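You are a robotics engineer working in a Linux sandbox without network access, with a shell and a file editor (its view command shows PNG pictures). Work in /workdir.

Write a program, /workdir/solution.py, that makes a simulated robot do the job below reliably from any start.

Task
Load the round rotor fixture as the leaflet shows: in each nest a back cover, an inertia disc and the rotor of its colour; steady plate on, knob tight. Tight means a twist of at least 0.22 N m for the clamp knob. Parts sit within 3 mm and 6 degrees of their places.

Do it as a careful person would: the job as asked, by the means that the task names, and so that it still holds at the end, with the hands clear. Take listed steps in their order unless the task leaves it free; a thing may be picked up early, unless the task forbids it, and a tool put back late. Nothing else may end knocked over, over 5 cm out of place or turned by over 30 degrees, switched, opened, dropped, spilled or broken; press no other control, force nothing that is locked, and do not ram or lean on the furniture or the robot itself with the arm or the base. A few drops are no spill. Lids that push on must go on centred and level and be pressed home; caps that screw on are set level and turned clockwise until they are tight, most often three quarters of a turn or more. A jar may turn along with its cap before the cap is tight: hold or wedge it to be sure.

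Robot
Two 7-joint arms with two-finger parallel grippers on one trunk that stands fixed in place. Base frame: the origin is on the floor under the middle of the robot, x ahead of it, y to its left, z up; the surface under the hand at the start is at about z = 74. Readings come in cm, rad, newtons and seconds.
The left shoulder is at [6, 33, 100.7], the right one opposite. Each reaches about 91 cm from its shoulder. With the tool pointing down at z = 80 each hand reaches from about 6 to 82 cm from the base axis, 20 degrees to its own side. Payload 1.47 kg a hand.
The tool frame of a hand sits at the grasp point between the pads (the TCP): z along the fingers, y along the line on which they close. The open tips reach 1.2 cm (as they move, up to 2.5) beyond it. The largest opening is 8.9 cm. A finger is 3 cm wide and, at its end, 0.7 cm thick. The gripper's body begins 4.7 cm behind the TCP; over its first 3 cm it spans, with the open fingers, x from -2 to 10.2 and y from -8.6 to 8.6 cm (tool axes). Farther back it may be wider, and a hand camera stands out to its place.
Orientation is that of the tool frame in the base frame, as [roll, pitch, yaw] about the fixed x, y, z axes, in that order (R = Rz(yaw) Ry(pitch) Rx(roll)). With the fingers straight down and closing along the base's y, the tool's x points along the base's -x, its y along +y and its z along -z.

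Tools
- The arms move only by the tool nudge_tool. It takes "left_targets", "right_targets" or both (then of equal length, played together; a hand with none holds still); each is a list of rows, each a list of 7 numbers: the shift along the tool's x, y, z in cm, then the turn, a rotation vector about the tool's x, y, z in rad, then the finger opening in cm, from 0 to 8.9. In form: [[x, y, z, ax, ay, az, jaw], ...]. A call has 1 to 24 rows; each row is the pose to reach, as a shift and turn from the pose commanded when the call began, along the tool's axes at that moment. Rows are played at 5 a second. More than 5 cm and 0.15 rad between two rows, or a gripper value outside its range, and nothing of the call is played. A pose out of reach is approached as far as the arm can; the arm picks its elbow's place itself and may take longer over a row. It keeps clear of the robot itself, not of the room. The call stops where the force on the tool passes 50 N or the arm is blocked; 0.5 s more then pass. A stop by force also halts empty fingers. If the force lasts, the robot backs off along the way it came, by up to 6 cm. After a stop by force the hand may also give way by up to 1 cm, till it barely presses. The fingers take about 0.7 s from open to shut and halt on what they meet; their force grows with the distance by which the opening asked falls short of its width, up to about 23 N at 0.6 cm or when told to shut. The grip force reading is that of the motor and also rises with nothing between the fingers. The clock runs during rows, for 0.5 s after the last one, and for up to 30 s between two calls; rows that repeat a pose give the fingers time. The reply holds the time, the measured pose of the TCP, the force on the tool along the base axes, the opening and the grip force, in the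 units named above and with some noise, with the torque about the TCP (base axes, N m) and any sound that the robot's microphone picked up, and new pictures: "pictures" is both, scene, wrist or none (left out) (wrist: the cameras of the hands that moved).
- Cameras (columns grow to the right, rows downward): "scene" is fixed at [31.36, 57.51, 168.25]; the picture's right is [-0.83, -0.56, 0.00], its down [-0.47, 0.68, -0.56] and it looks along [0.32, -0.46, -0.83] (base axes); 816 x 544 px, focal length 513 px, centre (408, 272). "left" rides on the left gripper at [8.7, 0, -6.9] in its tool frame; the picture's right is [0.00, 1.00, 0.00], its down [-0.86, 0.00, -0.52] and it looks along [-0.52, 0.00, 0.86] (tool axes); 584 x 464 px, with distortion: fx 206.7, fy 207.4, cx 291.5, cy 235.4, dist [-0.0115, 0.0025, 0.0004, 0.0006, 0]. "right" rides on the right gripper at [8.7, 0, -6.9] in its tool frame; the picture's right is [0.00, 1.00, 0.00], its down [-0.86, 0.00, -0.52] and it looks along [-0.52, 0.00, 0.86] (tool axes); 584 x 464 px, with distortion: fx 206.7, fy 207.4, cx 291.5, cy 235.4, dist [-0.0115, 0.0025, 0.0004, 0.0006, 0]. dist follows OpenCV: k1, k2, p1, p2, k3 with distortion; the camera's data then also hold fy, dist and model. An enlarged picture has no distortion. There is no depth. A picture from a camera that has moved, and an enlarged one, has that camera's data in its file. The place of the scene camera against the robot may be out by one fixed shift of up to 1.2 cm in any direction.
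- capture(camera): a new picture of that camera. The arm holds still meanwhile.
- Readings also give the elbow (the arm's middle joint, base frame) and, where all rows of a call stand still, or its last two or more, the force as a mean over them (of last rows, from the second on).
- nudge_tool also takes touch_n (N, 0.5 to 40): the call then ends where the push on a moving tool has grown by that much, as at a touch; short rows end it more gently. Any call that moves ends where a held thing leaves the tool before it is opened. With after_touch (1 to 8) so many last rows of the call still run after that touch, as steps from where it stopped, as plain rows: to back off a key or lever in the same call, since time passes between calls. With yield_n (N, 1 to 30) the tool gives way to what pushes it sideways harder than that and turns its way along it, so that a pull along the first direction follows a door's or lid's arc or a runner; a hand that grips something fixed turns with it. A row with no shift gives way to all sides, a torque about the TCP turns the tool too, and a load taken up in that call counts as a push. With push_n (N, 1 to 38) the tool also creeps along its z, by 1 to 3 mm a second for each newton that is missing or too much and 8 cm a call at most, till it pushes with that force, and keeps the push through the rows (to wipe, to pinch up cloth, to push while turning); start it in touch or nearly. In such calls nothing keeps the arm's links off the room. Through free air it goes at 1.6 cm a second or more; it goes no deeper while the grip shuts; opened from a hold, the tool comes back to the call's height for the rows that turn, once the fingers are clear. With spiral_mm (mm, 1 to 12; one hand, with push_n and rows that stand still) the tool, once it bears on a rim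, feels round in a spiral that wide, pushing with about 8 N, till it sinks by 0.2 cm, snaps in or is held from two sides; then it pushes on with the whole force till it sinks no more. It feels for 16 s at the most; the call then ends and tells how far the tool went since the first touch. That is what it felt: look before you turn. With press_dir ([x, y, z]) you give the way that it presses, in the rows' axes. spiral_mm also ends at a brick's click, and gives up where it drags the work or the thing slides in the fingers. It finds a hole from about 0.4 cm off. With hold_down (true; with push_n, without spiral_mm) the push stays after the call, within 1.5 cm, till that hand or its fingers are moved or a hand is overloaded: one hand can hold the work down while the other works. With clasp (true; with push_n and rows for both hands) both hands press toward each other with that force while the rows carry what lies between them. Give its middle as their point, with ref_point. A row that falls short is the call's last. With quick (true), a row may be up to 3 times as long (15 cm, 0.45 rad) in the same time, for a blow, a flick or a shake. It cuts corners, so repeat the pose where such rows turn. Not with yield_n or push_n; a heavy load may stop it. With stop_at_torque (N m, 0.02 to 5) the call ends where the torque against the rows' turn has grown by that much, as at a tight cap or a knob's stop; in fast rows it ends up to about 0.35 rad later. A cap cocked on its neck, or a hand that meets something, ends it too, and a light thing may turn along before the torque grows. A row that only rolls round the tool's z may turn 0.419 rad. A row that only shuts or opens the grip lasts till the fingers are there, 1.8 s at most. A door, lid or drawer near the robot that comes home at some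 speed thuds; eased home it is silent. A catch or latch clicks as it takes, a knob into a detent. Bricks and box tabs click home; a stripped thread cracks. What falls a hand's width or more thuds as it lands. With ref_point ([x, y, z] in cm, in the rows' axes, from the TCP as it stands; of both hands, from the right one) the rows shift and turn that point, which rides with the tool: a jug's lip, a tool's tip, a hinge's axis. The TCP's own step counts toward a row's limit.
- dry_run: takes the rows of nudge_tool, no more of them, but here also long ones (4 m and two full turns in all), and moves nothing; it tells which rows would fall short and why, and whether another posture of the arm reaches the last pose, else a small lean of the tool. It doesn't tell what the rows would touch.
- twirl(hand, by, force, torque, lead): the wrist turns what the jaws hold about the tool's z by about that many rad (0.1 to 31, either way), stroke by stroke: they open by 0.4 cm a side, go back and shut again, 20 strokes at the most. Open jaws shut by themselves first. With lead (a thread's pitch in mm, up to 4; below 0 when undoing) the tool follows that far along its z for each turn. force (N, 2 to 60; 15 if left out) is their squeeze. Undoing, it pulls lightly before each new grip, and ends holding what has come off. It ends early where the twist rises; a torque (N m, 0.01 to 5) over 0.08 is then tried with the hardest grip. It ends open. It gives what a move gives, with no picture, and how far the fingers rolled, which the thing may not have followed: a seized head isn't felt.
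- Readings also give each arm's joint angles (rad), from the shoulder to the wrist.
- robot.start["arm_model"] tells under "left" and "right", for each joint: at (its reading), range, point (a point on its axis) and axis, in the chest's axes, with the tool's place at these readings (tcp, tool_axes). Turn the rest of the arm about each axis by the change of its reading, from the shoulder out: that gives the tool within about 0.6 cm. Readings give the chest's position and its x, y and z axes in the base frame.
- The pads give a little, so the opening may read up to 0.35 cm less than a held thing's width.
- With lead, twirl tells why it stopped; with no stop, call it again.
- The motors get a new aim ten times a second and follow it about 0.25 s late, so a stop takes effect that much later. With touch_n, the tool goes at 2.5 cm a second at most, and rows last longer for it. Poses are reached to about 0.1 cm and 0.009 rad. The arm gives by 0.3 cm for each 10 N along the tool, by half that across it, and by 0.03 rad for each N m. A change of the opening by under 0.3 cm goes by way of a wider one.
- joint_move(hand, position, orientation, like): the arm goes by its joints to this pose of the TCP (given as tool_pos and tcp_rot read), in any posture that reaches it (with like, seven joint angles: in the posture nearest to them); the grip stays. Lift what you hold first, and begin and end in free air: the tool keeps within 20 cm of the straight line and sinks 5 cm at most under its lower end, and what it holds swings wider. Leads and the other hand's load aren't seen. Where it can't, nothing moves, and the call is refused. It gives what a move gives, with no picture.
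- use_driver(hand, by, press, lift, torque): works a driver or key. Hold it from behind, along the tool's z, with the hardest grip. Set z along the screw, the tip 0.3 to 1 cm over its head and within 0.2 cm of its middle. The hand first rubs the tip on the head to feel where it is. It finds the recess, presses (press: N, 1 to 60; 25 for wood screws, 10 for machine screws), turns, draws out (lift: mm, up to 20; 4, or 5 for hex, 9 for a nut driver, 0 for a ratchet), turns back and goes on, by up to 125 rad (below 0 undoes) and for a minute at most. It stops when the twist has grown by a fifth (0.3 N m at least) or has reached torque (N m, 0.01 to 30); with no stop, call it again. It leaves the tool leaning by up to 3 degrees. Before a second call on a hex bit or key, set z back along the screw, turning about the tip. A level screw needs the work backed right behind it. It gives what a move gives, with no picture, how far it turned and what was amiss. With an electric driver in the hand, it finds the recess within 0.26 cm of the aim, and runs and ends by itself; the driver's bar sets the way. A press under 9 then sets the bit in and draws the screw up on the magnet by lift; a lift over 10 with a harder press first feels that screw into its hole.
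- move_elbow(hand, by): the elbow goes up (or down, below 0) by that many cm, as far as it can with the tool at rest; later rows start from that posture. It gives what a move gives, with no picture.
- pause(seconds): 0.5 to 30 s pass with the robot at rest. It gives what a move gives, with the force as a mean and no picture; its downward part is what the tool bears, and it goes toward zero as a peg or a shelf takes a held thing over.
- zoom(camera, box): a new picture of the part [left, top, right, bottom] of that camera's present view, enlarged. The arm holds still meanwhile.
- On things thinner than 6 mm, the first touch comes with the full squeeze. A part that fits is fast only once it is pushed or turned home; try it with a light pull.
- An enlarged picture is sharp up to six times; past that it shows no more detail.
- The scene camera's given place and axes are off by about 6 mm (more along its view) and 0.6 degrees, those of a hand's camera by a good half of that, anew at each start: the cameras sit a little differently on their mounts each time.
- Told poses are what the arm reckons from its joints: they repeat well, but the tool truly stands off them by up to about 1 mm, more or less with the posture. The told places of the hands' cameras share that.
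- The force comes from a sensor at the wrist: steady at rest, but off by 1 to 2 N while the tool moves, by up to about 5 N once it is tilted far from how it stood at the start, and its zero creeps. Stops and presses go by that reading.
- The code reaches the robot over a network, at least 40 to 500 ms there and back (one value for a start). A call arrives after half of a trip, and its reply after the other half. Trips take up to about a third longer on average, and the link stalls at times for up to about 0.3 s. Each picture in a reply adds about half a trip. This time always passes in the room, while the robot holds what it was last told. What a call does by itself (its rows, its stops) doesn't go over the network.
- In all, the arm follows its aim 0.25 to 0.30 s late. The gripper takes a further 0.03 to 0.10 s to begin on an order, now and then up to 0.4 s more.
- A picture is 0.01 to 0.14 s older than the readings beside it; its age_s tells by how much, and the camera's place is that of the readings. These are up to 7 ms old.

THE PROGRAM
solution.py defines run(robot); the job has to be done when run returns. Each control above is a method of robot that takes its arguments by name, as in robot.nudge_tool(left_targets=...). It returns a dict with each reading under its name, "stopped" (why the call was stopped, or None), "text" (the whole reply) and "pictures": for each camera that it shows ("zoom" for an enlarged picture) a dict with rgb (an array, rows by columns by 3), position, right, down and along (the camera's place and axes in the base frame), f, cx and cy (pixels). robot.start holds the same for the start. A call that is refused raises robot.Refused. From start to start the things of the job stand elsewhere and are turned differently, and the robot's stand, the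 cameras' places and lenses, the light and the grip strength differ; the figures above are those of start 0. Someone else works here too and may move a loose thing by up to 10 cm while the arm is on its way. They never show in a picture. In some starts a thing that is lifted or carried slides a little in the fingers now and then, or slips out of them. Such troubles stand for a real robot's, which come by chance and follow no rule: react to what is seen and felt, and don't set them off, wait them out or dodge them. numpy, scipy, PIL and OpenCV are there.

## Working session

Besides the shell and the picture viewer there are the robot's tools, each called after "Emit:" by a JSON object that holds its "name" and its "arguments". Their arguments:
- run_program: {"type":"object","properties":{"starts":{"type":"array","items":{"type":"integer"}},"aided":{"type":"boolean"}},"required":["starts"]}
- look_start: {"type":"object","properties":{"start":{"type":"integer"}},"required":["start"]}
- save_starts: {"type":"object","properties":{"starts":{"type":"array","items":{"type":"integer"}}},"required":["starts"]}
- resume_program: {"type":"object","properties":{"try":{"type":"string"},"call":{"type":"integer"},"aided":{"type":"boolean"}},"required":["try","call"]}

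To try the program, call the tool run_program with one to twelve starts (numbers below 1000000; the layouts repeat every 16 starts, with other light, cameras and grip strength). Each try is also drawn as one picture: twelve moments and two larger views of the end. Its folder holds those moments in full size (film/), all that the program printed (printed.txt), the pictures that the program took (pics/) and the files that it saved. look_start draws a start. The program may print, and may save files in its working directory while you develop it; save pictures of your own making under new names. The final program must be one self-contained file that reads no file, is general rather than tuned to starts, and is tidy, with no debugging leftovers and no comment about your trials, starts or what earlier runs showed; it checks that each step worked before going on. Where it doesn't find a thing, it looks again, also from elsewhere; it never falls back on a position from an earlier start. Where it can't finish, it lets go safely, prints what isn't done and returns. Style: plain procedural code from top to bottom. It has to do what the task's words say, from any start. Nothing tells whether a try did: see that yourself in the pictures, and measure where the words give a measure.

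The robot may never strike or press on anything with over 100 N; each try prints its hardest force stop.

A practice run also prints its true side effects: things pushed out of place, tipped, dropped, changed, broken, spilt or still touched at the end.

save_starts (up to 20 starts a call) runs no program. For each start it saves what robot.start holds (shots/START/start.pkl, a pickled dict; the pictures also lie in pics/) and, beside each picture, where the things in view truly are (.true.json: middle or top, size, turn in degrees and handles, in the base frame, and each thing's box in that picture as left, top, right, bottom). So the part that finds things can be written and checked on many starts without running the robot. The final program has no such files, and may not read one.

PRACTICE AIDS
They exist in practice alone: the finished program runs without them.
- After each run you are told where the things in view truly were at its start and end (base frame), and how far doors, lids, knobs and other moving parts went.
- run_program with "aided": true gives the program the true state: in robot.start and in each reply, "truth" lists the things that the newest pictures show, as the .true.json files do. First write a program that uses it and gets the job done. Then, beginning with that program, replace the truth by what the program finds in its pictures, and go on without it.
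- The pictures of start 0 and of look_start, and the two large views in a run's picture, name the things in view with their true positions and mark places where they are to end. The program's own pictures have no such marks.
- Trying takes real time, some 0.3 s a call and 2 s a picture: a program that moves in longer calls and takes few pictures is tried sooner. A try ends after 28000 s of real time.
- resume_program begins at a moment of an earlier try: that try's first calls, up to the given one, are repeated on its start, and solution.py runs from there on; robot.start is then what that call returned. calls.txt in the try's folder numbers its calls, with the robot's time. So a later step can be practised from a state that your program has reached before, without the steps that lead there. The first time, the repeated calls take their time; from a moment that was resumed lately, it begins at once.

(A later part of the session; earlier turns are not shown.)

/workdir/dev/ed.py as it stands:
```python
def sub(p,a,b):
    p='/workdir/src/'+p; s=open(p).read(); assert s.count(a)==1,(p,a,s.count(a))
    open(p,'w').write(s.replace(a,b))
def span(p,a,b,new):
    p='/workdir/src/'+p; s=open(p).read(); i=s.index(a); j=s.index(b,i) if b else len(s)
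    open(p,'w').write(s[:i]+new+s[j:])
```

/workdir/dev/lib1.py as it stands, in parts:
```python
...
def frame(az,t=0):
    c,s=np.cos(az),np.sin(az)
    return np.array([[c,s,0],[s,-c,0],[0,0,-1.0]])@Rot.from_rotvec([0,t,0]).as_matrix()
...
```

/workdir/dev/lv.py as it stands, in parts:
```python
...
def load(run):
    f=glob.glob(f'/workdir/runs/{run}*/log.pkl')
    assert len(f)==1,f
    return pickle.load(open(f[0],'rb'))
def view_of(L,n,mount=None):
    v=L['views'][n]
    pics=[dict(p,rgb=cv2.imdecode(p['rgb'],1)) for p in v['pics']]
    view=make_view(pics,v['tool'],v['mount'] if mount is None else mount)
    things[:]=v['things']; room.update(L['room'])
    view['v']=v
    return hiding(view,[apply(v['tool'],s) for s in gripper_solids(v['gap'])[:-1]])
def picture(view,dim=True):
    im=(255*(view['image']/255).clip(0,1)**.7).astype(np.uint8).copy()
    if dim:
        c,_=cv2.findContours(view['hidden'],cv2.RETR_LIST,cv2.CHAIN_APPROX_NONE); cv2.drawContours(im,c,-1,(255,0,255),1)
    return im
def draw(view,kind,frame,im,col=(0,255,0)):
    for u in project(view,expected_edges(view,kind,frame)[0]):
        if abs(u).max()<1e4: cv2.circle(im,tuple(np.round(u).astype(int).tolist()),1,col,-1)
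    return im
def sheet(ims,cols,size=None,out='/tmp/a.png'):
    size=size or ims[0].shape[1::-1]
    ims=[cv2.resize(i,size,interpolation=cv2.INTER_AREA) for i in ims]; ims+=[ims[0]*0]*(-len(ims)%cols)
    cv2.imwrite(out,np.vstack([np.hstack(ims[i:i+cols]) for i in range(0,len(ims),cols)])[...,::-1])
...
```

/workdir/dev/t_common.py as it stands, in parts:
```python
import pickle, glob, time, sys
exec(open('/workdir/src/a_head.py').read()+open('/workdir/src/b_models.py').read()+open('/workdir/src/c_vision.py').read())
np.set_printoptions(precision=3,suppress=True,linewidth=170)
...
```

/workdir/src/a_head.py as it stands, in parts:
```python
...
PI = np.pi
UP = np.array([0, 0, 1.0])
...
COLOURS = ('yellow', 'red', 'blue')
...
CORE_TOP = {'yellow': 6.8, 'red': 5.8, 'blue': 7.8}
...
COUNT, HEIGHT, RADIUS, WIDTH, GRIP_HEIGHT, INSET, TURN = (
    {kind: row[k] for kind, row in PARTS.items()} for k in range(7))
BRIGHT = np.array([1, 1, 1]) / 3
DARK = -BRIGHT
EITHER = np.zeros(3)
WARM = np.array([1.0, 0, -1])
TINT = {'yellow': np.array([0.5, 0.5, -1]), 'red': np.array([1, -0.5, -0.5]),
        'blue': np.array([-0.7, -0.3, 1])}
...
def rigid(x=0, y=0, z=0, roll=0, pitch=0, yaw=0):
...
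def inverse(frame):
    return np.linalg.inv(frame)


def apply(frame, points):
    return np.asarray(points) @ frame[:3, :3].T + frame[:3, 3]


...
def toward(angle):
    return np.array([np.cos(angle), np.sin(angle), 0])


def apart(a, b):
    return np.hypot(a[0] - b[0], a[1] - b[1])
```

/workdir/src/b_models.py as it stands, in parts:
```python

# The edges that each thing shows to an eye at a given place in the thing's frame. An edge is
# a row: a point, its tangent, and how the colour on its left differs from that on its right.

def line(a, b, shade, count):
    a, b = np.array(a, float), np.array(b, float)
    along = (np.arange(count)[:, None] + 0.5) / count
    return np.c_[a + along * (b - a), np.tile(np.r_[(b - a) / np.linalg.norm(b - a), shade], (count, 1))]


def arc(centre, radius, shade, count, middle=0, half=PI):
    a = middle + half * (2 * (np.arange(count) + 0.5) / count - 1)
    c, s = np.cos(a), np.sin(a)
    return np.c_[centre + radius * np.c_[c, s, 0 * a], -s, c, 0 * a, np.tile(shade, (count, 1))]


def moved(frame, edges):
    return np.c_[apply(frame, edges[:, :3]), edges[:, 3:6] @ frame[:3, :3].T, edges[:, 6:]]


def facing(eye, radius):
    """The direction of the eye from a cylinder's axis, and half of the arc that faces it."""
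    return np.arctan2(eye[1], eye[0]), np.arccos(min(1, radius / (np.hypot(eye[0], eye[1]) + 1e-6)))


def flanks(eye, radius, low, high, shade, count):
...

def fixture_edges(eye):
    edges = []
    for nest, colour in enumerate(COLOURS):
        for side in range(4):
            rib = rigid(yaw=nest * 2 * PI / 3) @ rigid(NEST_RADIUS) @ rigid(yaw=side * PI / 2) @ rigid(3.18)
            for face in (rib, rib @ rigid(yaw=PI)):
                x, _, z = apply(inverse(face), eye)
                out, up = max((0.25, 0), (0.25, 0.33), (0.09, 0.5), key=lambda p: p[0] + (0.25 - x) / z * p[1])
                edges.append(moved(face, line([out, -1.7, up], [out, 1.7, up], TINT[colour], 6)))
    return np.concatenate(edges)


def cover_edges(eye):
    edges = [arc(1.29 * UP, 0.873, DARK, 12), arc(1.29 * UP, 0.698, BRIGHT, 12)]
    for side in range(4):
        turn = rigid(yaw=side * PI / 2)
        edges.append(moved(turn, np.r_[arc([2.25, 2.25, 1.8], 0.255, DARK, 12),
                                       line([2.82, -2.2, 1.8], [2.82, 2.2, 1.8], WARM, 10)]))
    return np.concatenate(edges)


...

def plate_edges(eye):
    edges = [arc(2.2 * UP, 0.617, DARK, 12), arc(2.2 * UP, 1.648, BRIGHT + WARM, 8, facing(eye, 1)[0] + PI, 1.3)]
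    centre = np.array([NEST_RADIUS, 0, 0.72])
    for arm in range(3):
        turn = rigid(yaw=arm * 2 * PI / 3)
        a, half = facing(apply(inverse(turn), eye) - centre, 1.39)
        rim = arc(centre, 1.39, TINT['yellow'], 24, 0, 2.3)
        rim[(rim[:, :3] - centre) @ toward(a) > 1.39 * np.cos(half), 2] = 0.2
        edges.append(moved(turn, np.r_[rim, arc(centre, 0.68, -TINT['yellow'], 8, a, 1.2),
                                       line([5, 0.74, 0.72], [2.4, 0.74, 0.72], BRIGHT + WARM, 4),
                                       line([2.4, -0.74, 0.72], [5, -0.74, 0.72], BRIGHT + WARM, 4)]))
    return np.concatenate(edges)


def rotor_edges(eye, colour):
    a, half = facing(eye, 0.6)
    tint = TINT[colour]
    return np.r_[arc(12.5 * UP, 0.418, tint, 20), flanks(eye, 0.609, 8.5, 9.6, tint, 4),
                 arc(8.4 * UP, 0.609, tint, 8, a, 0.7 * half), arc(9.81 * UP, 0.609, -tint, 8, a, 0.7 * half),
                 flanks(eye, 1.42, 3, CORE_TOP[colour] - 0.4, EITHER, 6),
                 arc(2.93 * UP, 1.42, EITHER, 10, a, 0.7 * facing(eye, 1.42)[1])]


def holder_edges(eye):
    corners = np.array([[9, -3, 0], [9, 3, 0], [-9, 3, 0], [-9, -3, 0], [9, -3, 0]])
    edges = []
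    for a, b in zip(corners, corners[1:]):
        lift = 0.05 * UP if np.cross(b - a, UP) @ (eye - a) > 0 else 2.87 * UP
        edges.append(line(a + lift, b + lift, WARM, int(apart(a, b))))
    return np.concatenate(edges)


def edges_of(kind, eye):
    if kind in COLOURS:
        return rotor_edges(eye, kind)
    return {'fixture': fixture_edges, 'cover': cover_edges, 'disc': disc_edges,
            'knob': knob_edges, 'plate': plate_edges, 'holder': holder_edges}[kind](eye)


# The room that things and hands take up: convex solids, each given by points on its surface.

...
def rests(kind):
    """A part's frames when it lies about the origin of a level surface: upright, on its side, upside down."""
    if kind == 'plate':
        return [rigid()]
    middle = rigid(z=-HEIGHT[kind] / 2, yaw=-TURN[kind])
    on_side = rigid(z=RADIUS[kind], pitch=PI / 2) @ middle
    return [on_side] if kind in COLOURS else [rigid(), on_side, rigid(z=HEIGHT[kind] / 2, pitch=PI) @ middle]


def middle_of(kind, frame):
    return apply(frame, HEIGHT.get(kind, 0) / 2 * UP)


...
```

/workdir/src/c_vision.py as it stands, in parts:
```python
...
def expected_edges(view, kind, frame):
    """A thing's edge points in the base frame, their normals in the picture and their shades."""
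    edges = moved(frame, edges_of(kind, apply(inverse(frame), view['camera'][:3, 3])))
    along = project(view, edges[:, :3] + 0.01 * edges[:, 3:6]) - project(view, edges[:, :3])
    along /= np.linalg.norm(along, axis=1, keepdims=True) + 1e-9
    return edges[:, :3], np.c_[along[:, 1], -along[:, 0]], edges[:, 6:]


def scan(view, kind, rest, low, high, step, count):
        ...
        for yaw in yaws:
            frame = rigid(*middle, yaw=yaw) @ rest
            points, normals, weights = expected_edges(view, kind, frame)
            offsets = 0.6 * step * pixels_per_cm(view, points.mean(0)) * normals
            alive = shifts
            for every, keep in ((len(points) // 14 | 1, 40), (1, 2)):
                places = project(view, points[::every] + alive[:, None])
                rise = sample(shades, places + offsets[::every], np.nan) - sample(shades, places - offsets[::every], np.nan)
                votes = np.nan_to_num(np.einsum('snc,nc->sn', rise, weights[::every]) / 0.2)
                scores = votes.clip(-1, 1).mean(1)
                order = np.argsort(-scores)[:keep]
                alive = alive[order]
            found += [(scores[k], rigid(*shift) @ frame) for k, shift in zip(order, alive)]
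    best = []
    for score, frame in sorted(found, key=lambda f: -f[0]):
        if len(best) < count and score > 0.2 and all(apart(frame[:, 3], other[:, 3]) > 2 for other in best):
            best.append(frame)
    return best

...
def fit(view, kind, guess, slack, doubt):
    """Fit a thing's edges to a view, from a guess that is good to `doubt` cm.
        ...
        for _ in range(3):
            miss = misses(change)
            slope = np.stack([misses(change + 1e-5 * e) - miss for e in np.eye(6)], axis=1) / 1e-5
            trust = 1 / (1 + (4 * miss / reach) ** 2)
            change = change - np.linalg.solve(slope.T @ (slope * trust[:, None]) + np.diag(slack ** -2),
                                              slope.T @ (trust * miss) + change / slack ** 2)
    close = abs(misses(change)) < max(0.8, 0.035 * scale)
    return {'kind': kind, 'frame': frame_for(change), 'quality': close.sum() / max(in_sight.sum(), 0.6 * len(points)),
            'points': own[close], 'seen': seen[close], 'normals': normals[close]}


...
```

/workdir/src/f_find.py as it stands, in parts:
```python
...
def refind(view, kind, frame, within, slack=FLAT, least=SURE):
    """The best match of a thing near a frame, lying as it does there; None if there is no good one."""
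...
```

```bash
cd /workdir; grep -v " go " runs/020_start4/trace.txt | cut -c1-150; cat > /tmp/k.py <<'E'
__name__='x'
exec(open('/workdir/dev/lv.py').read())
L=load('020_start4'); ims=[]
for v in L['views']:
    s=v['shows'][0] if v['shows'] else None
    tr=[(t['centre'],t['tilt'],t['yaw']) for t in v['truth'] or [] if s and s[1] in t['name'] and apart(t['centre'],middle_of(s[1],s[2]))<4]
    print(v['n'],len(v['pics']),s and (s[0],s[1],round(s[2][2,2],2),middle_of(s[1],s[2])),tr)
E
python3 /tmp/k.py
```

```text
78 === lay cover 1 [51.492 42.981 76.892  3.142 -0.96   0.657]
90   #0 pick cover q 1.00 at [51.63 43.06 74.07] off [-0.02  0.01 -0.05] [ 0. -0. -0.] ERR [-0.07 -0.04  0.07]
95 gripped cover left gap 5.67 err [-0.044 -0.03  -0.026] [-0.6, -1.1, 0.0]
105 lower cover 0 [ 0.048  0.001 -0.031] [-0.5, 0.7, 0.3] 5.67
105 set down cover [51.602 40.939 77.181  3.138  0.611  0.526] True
138 === lay cover 2 [48.437 39.046 77.11   3.142  0.61  -2.612]
160 gripped cover left gap 5.71 err [ 0.043 -0.006  0.01 ] [-0.3, -0.8, 0.2]
171 lower cover 0 [ 0.054 -0.002 -0.229] [-0.9, -0.4, -0.9] 5.71
171 set down cover [49.896 40.182 76.919  3.139 -0.964 -1.043] True
195 === lay disc 1 [53.341 33.281 77.018  3.142 -0.96  -0.356]
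202   #9 pick disc q 1.00 at [54.33 32.97 74.12] off [-0.05  0.07 -0.  ] [-0. -0.  0.] ERR [-0.07  0.07  0.12]
207 gripped disc left gap 4.2 err [-0.035 -0.008  0.013] [-0.7, -0.8, -0.8]
217 lower disc 0 [ 0.016  0.031 -0.015] [-0.2, 0.6, 0.2] 4.2
217 set down disc [56.224 31.999 77.315  3.142  0.613 -0.   ] True
251 === lay disc 2 [51.612 32.043 77.081  3.144 -0.973 -0.005]
268 gripped disc left gap 4.16 err [-0.052  0.027  0.019] [-0.6, -0.8, -0.6]
278 lower disc 0 [ 0.032 -0.005 -0.013] [-0.6, 0.2, 0.2] 4.16
278 set down disc [54.868 32.005 77.173  3.138  0.597 -0.002] True
301 === lay knob 1 [ 52.855 -41.764  77.056   3.142  -0.96   -0.518]
312   #18 pick knob q 1.00 at [ 54.16 -42.54  74.09] off [-0.02 -0.02 -0.02] [-0.    -0.    -0.001] ERR [-0.04  0.06  0.09]
318 gripped knob right gap 3.49 err [-0.024 -0.005 -0.012] [0.2, 1.1, 0.4]
330 lower knob 0 [ 0.012 -0.03  -0.013] [0.3, 0.5, -0.5] 3.49
330 set down knob [ 55.468 -40.85   77.393   3.139   0.615  -0.527] True
363 === lay knob 2 [ 52.37  -39.082  77.289   3.138  -0.792  -0.521]
379 gripped knob right gap 3.49 err [-0.06  -0.048 -0.009] [0.1, 0.8, 0.5]
390 lower knob 0 [-0.03 -0.01  0.01] [0.2, 1.4, 0.6] 3.49
390 set down knob [ 52.33  -39.1    77.27    3.141  -0.792  -0.525] True
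413 === lay yellow 0 [ 67.765 -22.226  84.787   3.142  -0.96    0.047]
420   #27 pick yellow q 0.88 at [ 69.64 -22.13  74.72] off [-0.    0.01 -0.  ] [-0. -0.  0.] ERR [-0.06 -0.03  0.17]
427 gripped yellow right gap 1.2 err [ 0.04  -0.036  0.013] [0.4, 1.2, 1.0]
448 lower yellow 0 [0.03  0.035 0.016] [0.5, 0.5, -2.5] 1.2
448 set down yellow [ 58.02  -23.825  77.374   3.142   0.611  -1.569] True
472 === lay red 0 [ 68.241 -34.077  84.788   3.142  -0.96   -0.006]
481   #31 pick red q 0.89 at [ 70.16 -34.14  74.72] off [ 0.03 -0.05 -0.  ] [-0. -0.  0.] ERR [-0.04 -0.04  0.17]
487 gripped red right gap 1.2 err [-0.019 -0.006 -0.067] [0.5, 0.8, 1.0]
507 lower red 0 [ 0.087 -0.075 -0.07 ] [0.7, 0.5, -3.3] 1.2
507 set down red [ 63.903 -39.225  77.42    3.142   0.609  -1.044] True
554 checkpoint 277
0 1 ('pick cover', 'cover', np.float64(1.0), array([51.628, 43.064, 74.973])) [([51.7, 43.1, 74.9], 0, 128.0)]
1 1 ('blind', 'cover', np.float64(-0.0), array([50.053, 39.991, 76.938])) [([50.0, 40.0, 76.8], 90, 120.0)]
2 1 ('blind', 'cover', np.float64(-0.0), array([50.053, 39.991, 76.938])) [([50.0, 40.0, 76.8], 90, 120.0)]
3 1 ('blind', 'cover', np.float64(-0.0), array([50.053, 39.991, 76.938])) [([50.0, 40.0, 76.8], 90, 120.0)]
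4 4 None []
5 1 ('blind', 'cover', np.float64(-0.0), array([50.053, 39.991, 76.938])) [([50.0, 40.0, 76.8], 90, 120.0)]
6 1 ('blind', 'cover', np.float64(-1.0), array([50.053, 39.99 , 74.789])) [([50.1, 39.9, 74.9], 180, -150.0)]
7 1 ('blind', 'cover', np.float64(-1.0), array([50.053, 39.99 , 74.789])) [([50.1, 39.9, 74.9], 180, -150.0)]
8 1 ('blind', 'cover', np.float64(-1.0), array([50.053, 39.99 , 74.789])) [([50.1, 39.9, 74.9], 180, -150.0)]
9 1 ('pick disc', 'disc', np.float64(1.0), array([54.33 , 32.974, 74.816])) [([54.4, 32.9, 74.7], 0, -17.0)]
10 1 ('blind', 'disc', np.float64(0.0), array([54.018, 32.038, 76.197])) [([53.9, 31.4, 76.1], 90, 90.0)]
11 1 ('blind', 'disc', np.float64(0.0), array([54.018, 32.038, 76.197])) [([53.9, 31.4, 76.1], 90, 90.0)]
12 1 ('blind', 'disc', np.float64(0.0), array([54.018, 32.038, 76.197])) [([53.9, 31.4, 76.1], 90, 90.0)]
13 4 None []
14 1 ('blind', 'disc', np.float64(0.0), array([54.018, 32.038, 76.197])) [([53.9, 31.4, 76.1], 90, 90.0)]
15 1 ('blind', 'disc', np.float64(-1.0), array([54.022, 32.006, 74.808])) [([53.9, 32.0, 74.7], 180, 160.0)]
16 1 ('blind', 'disc', np.float64(-1.0), array([54.022, 32.006, 74.808])) [([53.9, 32.0, 74.7], 180, 160.0)]
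17 1 ('blind', 'disc', np.float64(-1.0), array([54.022, 32.006, 74.808])) [([53.9, 32.0, 74.7], 180, 160.0)]
18 1 ('pick knob', 'knob', np.float64(1.0), array([ 54.164, -42.543,  75.294])) [([54.2, -42.6, 75.2], 0, 173.0)]
19 1 ('blind', 'knob', np.float64(0.0), array([ 54.011, -40.033,  75.852])) [([53.9, -40.0, 75.7], 89, -121.0)]
20 1 ('blind', 'knob', np.float64(0.0), array([ 54.011, -40.033,  75.852])) [([53.9, -40.0, 75.7], 89, -121.0)]
21 1 ('blind', 'knob', np.float64(0.0), array([ 54.011, -40.033,  75.852])) [([53.9, -40.0, 75.7], 89, -121.0)]
22 4 None []
23 1 ('blind', 'knob', np.float64(0.0), array([ 54.011, -40.033,  75.852])) [([53.9, -40.0, 75.7], 89, -121.0)]
24 1 ('blind', 'knob', np.float64(0.0), array([ 53.962, -40.076,  75.862])) [([53.9, -40.0, 75.7], 89, -121.0)]
25 1 ('blind', 'knob', np.float64(0.0), array([ 53.962, -40.076,  75.862])) [([53.9, -40.0, 75.7], 89, -121.0)]
26 1 ('blind', 'knob', np.float64(0.0), array([ 53.962, -40.076,  75.862])) [([53.9, -40.0, 75.7], 89, -121.0)]
27 1 ('pick yellow', 'yellow', np.float64(1.0), array([ 69.644, -22.126,  80.965])) [([69.7, -22.1, 80.8], 0, -88.0)]
28 1 ('blind', 'yellow', np.float64(-0.0), array([ 58.026, -19.96 ,  75.564])) [([58.7, -19.8, 75.4], 90, 178.0)]
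29 1 ('blind', 'yellow', np.float64(-0.0), array([ 58.026, -19.96 ,  75.564])) [([58.7, -19.8, 75.4], 90, 178.0)]
30 1 ('blind', 'yellow', np.float64(-0.0), array([ 58.026, -19.96 ,  75.564])) [([58.7, -19.8, 75.4], 90, 178.0)]
31 1 ('pick red', 'red', np.float64(1.0), array([ 70.155, -34.136,  80.966])) [([70.2, -34.1, 80.8], 0, -88.0)]
32 1 ('blind', 'red', np.float64(-0.0), array([ 62.08 , -36.072,  75.477])) [([62.0, -36.0, 75.4], 90, -149.0)]
33 1 ('blind', 'red', np.float64(-0.0), array([ 62.08 , -36.072,  75.477])) [([62.0, -36.0, 75.4], 90, -149.0)]
34 1 ('blind', 'red', np.float64(-0.0), array([ 62.08 , -36.072,  75.477])) [([62.0, -36.0, 75.4], 90, -149.0)]
35 4 None []
36 4 None []
37 4 None []
```

```bash
cd /workdir; cat > /tmp/k.py <<'E'
__name__='x'
exec(open('/workdir/dev/lv.py').read())
L=load('020_start4')
sheet([picture(view_of(L,n),False) for n in (1,2,3,5,6,7,10,11,12,14,15,16,19,20,21,23)],4,(440,348))
sheet([picture(view_of(L,n),False) for n in (28,29,30,32,33,34)],3,(584,462),'/tmp/b.png')
E
python3 /tmp/k.py
```

```text
(no output)
```

View /tmp/a.png

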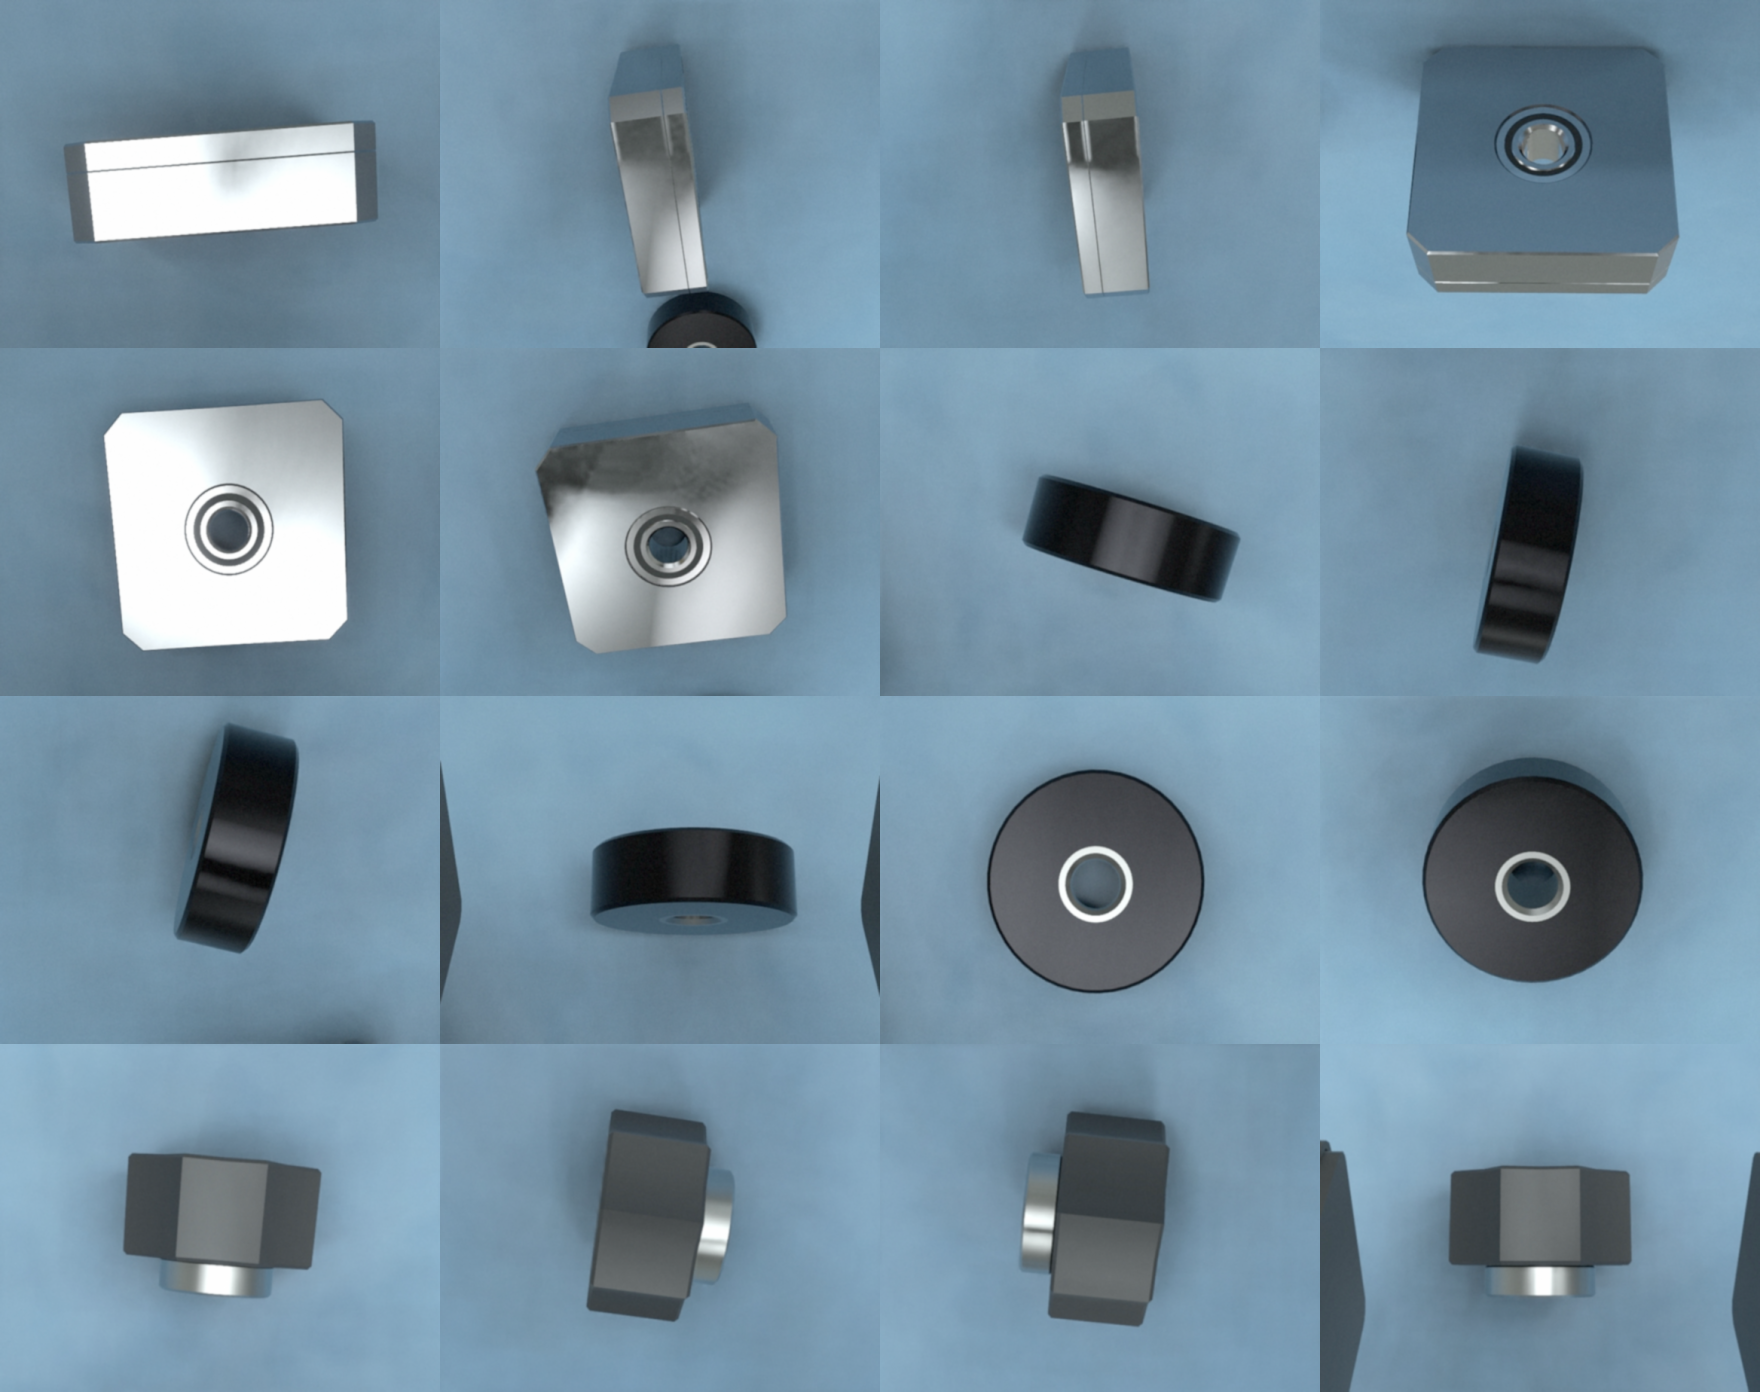

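View /tmp/b.png

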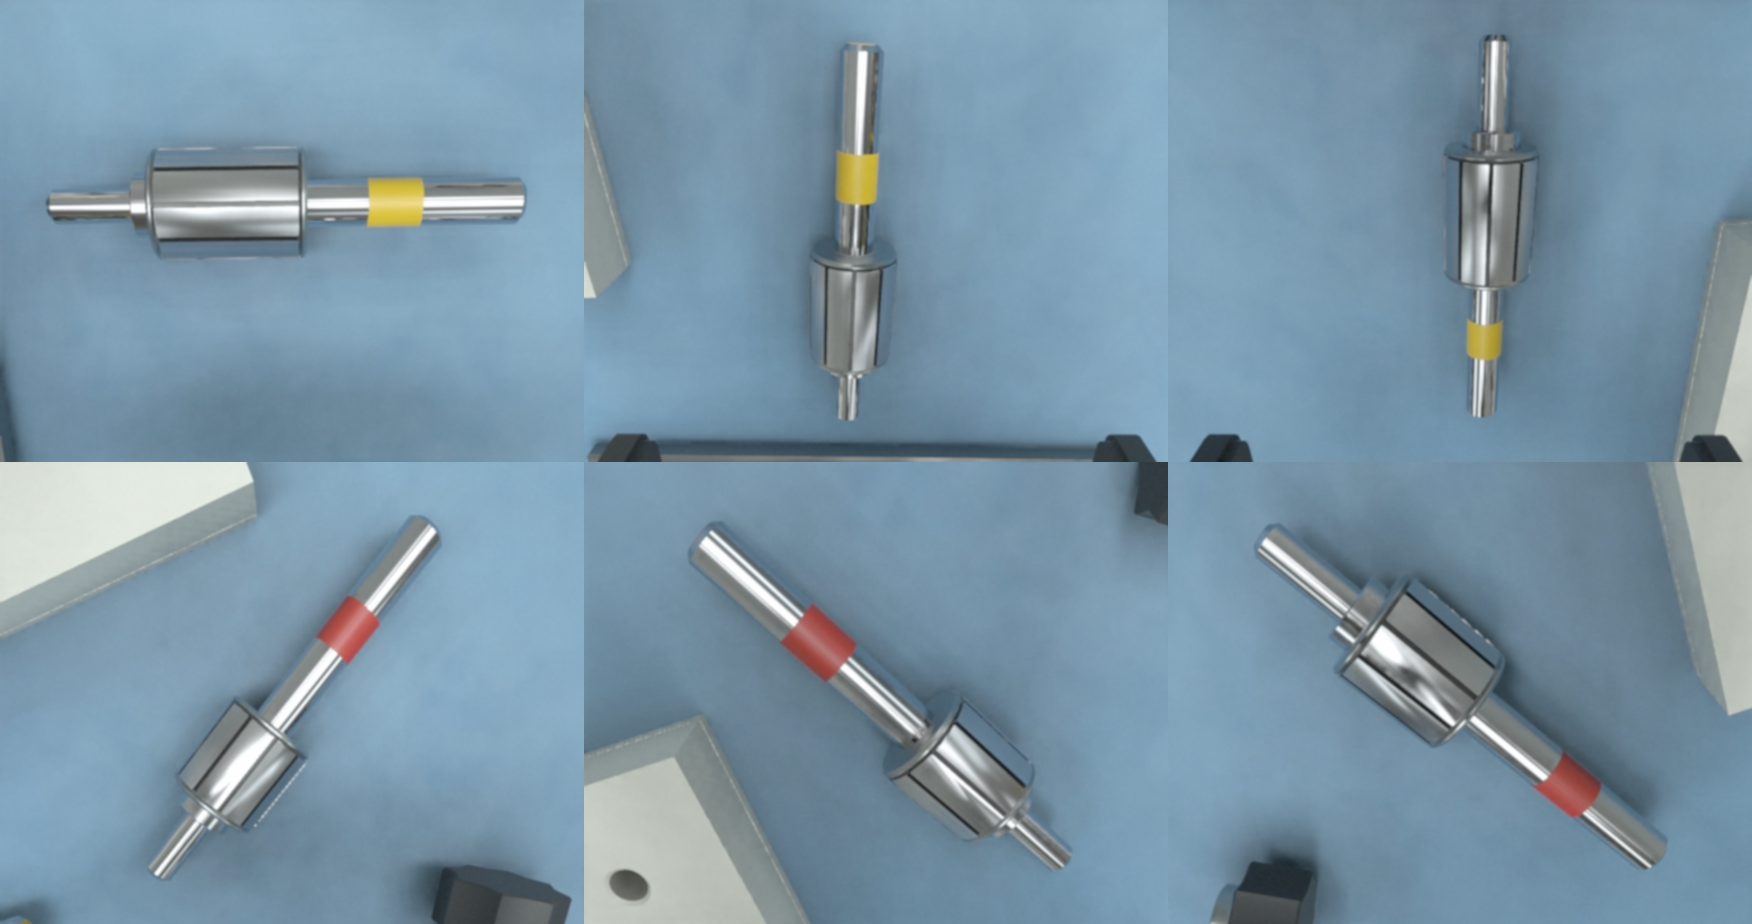

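```bash
cd /workdir; python3 - <<'E'
import sys; sys.path.insert(0,'/workdir/dev')
from ed import *
span('b_models.py',"def cover_edges(","def plate_edges(",'''def cover_edges(up):
    if abs(up[2]) < 0.7:
        side = rigid(yaw=round(np.arctan2(up[1], up[0]) / (PI / 2)) * PI / 2)
        return moved(side, np.r_[line([2.85, -2.4, 0.02], [2.85, 2.4, 0.02], WARM, 12),
                                 line([2.85, 2.4, 1.78], [2.85, -2.4, 1.78], WARM, 12),
                                 line([2.85, 2.4, 0.1], [2.85, 2.4, 1.7], EITHER, 5),
                                 line([2.85, -2.4, 1.7], [2.85, -2.4, 0.1], EITHER, 5),
                                 line([2.85, -2.4, 1.18], [2.85, 2.4, 1.18], DARK, 8)])
    bearing_height = 1.29 if up[2] > 0 else 1.8
    edges = [arc(bearing_height * UP, 0.873, DARK, 12), arc(bearing_height * UP, 0.698, BRIGHT, 12)]
    for side in range(4):
        turn = rigid(yaw=side * PI / 2)
        edges.append(moved(turn, line([2.82, -2.2, 1.8], [2.82, 2.2, 1.8], WARM, 10)))
        if up[2] > 0:
            edges.append(moved(turn, arc([2.25, 2.25, 1.8], 0.255, DARK, 12)))
    return moved(rigid() if up[2] > 0 else turned_over('cover'), np.concatenate(edges))


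def disc_edges(eye, up):
    a, half = facing(eye, 2.1)
    lower_rim = arc(0.07 * UP, 2.096, DARK, 16, a, half)
    if up[2] < 0.7:
        return np.r_[lower_rim, arc(1.33 * UP, 2.096, BRIGHT, 16, a, half), flanks(eye, 2.096, 0.2, 1.2, DARK, 5)]
    return np.r_[arc(1.4 * UP, 0.71, BRIGHT, 32), arc(1.4 * UP, 0.581, DARK, 12, a, 1.2),
                 arc(1.3 * UP, 2.096, DARK, 28, a + PI, PI - half), lower_rim]


def knob_edges(eye, up):
    shade = DARK + 0.5 * WARM
    corners = [(1.596 if k % 2 else 1.892) * toward(k * PI / 8) for k in range(17)]
    if abs(up[2]) < 0.7:
        a, _ = facing(eye, 1)
        seen = [(b, c) for b, c in zip(corners, corners[1:]) if (b + c) @ toward(a) > 1.3]
        left, right = (max(corners, key=lambda c: way * np.cross(c, eye)[2] / apart(c, eye)) for way in (-1, 1))
        return np.concatenate([line(b + 0.62 * UP, c + 0.62 * UP, DARK, 2) for b, c in seen]
                              + [line(c + 2.4 * UP, b + 2.4 * UP, shade, 2) for b, c in seen]
                              + [line(left + 0.8 * UP, left + 2.2 * UP, shade, 6),
                                 line(right + 2.2 * UP, right + 0.8 * UP, shade, 6), arc(0 * UP, 1.1, WARM, 8, a, 0.7)])
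    face, low, high, edges = rigid(), 0.72, 2.37, []
    if up[2] < 0:
        face, low, high = turned_over('knob'), 0.03, 1.75
        edges = [arc(2.4 * UP, 1.08, BRIGHT, 20), arc(2.4 * UP, 0.5, DARK, 12)]
    eye = apply(face, eye)
    for a, b in zip(corners, corners[1:]):
        wall_seen = np.cross(b - a, UP) @ (eye - a) > 0
        near = (a + b) @ (eye - a) / apart(eye, a)
        if near > 1 if wall_seen else near < 1:
            height = low if wall_seen else high
            edges.append(line(a + height * UP, b + height * UP, shade, 4))
    return moved(face, np.concatenate(edges))


''')
span('b_models.py',"def rotor_edges(","def holder_edges(",'''def rotor_edges(eye, up, colour):
    a, half = facing(eye, 0.6)
    tint = TINT[colour]
    edges = [flanks(eye, 0.609, 8.5, 9.6, tint, 4), arc(8.4 * UP, 0.609, tint, 8, a, 0.7 * half),
             arc(9.81 * UP, 0.609, -tint, 8, a, 0.7 * half), flanks(eye, 1.42, 3, CORE_TOP[colour] - 0.4, EITHER, 6),
             arc(2.93 * UP, 1.42, EITHER, 10, a, 0.7 * facing(eye, 1.42)[1])]
    if eye[2] > 14:
        edges.append(arc(12.5 * UP, 0.418, tint, 20))
    if up[2] < 0.7:
        edges += [flanks(eye, SH*0.6, 10, 12.3, SHADE, 4), flanks(eye, SH*0.4, 0.2, 2, SHADE, 4),
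                  arc(0.05 * UP, 0.4, WARM, 3, a, 0.6), arc(12.4 * UP, 0.6, -WARM, 3, a, 0.6)]
    return np.concatenate(edges)


''')
span('b_models.py',"def edges_of(","# The room that",'''def edges_of(kind, eye, up):
    if kind in COLOURS:
        return rotor_edges(eye, up, kind)
    if kind == 'cover':
        return cover_edges(up)
    if kind in ('disc', 'knob'):
        return (disc_edges if kind == 'disc' else knob_edges)(eye, up)
    return {'fixture': fixture_edges, 'plate': plate_edges, 'holder': holder_edges}[kind](eye)


''')
sub('b_models.py',"# The edges that each thing shows to an eye at a given place in the thing's frame. An edge is\n# a row: a point, its tangent, and how the colour on its left differs from that on its right.\n",
"""# The edges that each thing shows, given the eye's place and the upward direction in the thing's frame.
# An edge is a row: a point, its tangent, and how the colour on its left differs from that on its right.
""")
sub('b_models.py',"def fixture_edges(eye):","def turned_over(kind):\n    return rigid(z=HEIGHT[kind], pitch=PI)\n\n\ndef fixture_edges(eye):")
span('b_models.py',"    middle = rigid(z=-HEIGHT[kind] / 2, yaw","def middle_of(",'''    on_side = rigid(z=RADIUS[kind], pitch=PI / 2) @ rigid(z=-HEIGHT[kind] / 2, yaw=-TURN[kind])
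    if kind in COLOURS:
        return [on_side]
    return [rigid(), on_side] + ([] if kind == 'disc' else [turned_over(kind)])


''')
sub('c_vision.py',"apply(inverse(frame), view['camera'][:3, 3])))\n    along","apply(inverse(frame), view['camera'][:3, 3]), frame[2, :3]))\n    along")
sub('c_vision.py',"""                votes = np.nan_to_num(np.einsum('snc,nc->sn', rise, weights[::every]) / 0.2)
                scores = votes.clip(-1, 1).mean(1)
""","""                votes = np.where(weights[::every].any(1), np.einsum('snc,nc->sn', rise, weights[::every]),
                                 abs(rise).mean(2) - 0.05)
                scores = np.nan_to_num(votes / 0.2).clip(-1, 1).mean(1)
""")
sub('c_vision.py',"""            'points': own[close],""","""            'support': close.sum() - 0.6 * (in_sight.sum() - close.sum()), 'points': own[close],""")
E
cat > /tmp/k.py <<'E'
__name__='x'
exec(open('/workdir/dev/lv.py').read())
L=load('020_start4'); ims=[]
for SH,SHADE in ((1,EITHER),(0.7,WARM)):
  for n in ((1,2,3,5,6,7,8,10,11,12,14,19,20,21,23) if SH==1 else ())+(28,29,30,32,33,34):
    view=view_of(L,n); _,kind,fr,_,_=view['v']['shows'][0]
    c=[np.array(t['centre']) for t in view['v']['truth'] if kind in t['name'] and apart(t['centre'],middle_of(kind,fr))<3][0]
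    fr=rigid(*(c-middle_of(kind,fr)+[0,0,0.07]))@fr
    out=[]
    for f in (fr,fr@turned_over(kind)):
        m=refind(view,kind,f,1,least=0)
        out.append(m)
    m=out[0]
    ml=fit(view,kind,m['frame'],(1,1,1,.3,.3,.3),0.3) if m else None
    print(n,kind,'%.0f'%fr[2,2],*['q %.2f s %.0f |'%(o['quality'],o['support']) if o else 'none |' for o in out],m and (middle_of(kind,m['frame'])-c).round(2),'loose',ml and ('%.2f'%ml['quality'],(middle_of(kind,ml['frame'])-c).round(2),ml['frame'][2,2].round(3)))
    if m and n in (1,2,5,7,11,14,19,20,23,28,29,34) : ims.append(draw(view,kind,m['frame'],picture(view,False)))
sheet(ims,4,(440,348))
E
python3 /tmp/k.py
```

```text
1 cover -0 q 0.81 s 29 | q 0.81 s 29 | [-0.05 -0.04  0.08] loose ('0.79', array([-0.48, -0.29,  0.14]), np.float64(-0.175))
2 cover -0 q 0.76 s 26 | q 0.76 s 26 | [ 0.02 -0.06  0.07] loose ('0.76', array([-0.03, -0.02,  0.14]), np.float64(-0.01))
3 cover -0 q 0.76 s 26 | q 0.74 s 24 | [-0.08  0.    0.07] loose ('0.81', array([ 0.  , -0.07,  0.2 ]), np.float64(0.014))
5 cover -0 q 0.81 s 29 | q 0.79 s 28 | [-0.08 -0.03  0.08] loose ('0.62', array([-1.46, -0.83,  0.9 ]), np.float64(-0.043))
6 cover -1 q 1.00 s 64 | q 0.57 s 35 | [-0.07 -0.01  0.08] loose ('1.00', array([-0.07, -0.01,  0.09]), np.float64(-1.0))
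7 cover -1 q 1.00 s 64 | q 0.31 s -11 | [-0.04  0.01  0.08] loose ('1.00', array([-0.03, -0.  ,  0.07]), np.float64(-1.0))
8 cover -1 q 0.84 s 48 | q 0.31 s -11 | [-0.04  0.    0.08] loose ('0.98', array([-0.04,  0.02,  0.06]), np.float64(-1.0))
10 disc 0 q 0.74 s 24 | q 0.71 s 23 | [-0.01 -0.05  0.06] loose ('0.50', array([0.  , 0.01, 1.65]), np.float64(0.005))
11 disc 0 q 0.67 s 20 | q 0.67 s 20 | [-0.05 -0.11  0.06] loose ('0.69', array([-0.06,  0.64,  1.33]), np.float64(0.014))
12 disc 0 q 0.76 s 26 | q 0.69 s 21 | [ 0.09 -0.04  0.06] loose ('0.40', array([ 0.12, -0.34,  1.34]), np.float64(-0.028))
14 disc 0 q 0.69 s 21 | q 0.69 s 21 | [-0.17 -0.04  0.06] loose ('0.29', array([-0.39,  0.99,  0.88]), np.float64(-0.023))
19 knob 0 q 0.73 s 25 | q 0.73 s 25 | [-0.04  0.01  0.08] loose ('0.82', array([-0.02,  0.01,  0.2 ]), np.float64(0.021))
20 knob 0 q 0.93 s 39 | q 0.82 s 31 | [0.03 0.02 0.08] loose ('0.91', array([ 0.11, -0.04,  0.14]), np.float64(0.065))
21 knob 0 q 0.66 s 20 | q 0.68 s 22 | [-0.04  0.01  0.08] loose ('0.75', array([ 0.1 , -0.07,  0.12]), np.float64(0.112))
23 knob 0 q 0.68 s 22 | q 0.68 s 22 | [-0.09  0.08  0.08] loose ('0.80', array([-0.03,  0.1 ,  0.18]), np.float64(0.054))
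28 yellow -0 q 0.72 s 38 | none | [ 0.02 -0.01  0.06] loose ('0.82', array([ 0.04, -0.05, -0.18]), np.float64(-0.007))
29 yellow -0 q 0.72 s 38 | none | [ 0.03 -0.02  0.06] loose ('0.90', array([ 0.03,  0.04, -0.18]), np.float64(-0.009))
30 yellow -0 q 0.82 s 49 | none | [ 0.1  -0.05  0.06] loose ('0.85', array([ 0.1 , -0.14, -0.09]), np.float64(-0.014))
32 red -0 q 0.82 s 49 | none | [-0.08 -0.03  0.06] loose ('0.75', array([-0.09, -0.06, -0.08]), np.float64(0.008))
33 red -0 q 0.72 s 38 | none | [-0.01  0.02  0.06] loose ('0.84', array([ 0.  ,  0.05, -0.1 ]), np.float64(-0.003))
34 red -0 q 0.88 s 55 | none | [ 0.01 -0.01  0.06] loose ('0.96', array([ 0.01, -0.11, -0.11]), np.float64(-0.006))
28 yellow -0 q 0.69 s 34 | none | [ 0.01 -0.01  0.06] loose ('0.79', array([ 0.03, -0.05, -0.2 ]), np.float64(-0.008))
29 yellow -0 q 0.68 s 33 | none | [ 0.04 -0.02  0.07] loose ('0.78', array([ 0.03,  0.04, -0.18]), np.float64(-0.009))
30 yellow -0 q 0.51 s 15 | none | [ 0.12 -0.12  0.06] loose ('0.76', array([ 0.08, -0.15, -0.09]), np.float64(-0.014))
32 red -0 q 0.72 s 38 | none | [-0.03 -0.    0.06] loose ('0.78', array([-0.04, -0.05, -0.14]), np.float64(-0.002))
33 red -0 q 0.75 s 41 | none | [-0.02  0.01  0.06] loose ('0.72', array([ 0.06,  0.08, -0.13]), np.float64(-0.001))
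34 red -0 q 0.75 s 41 | none | [-0.   -0.02  0.06] loose ('0.84', array([ 0.  , -0.11, -0.1 ]), np.float64(-0.007))
```

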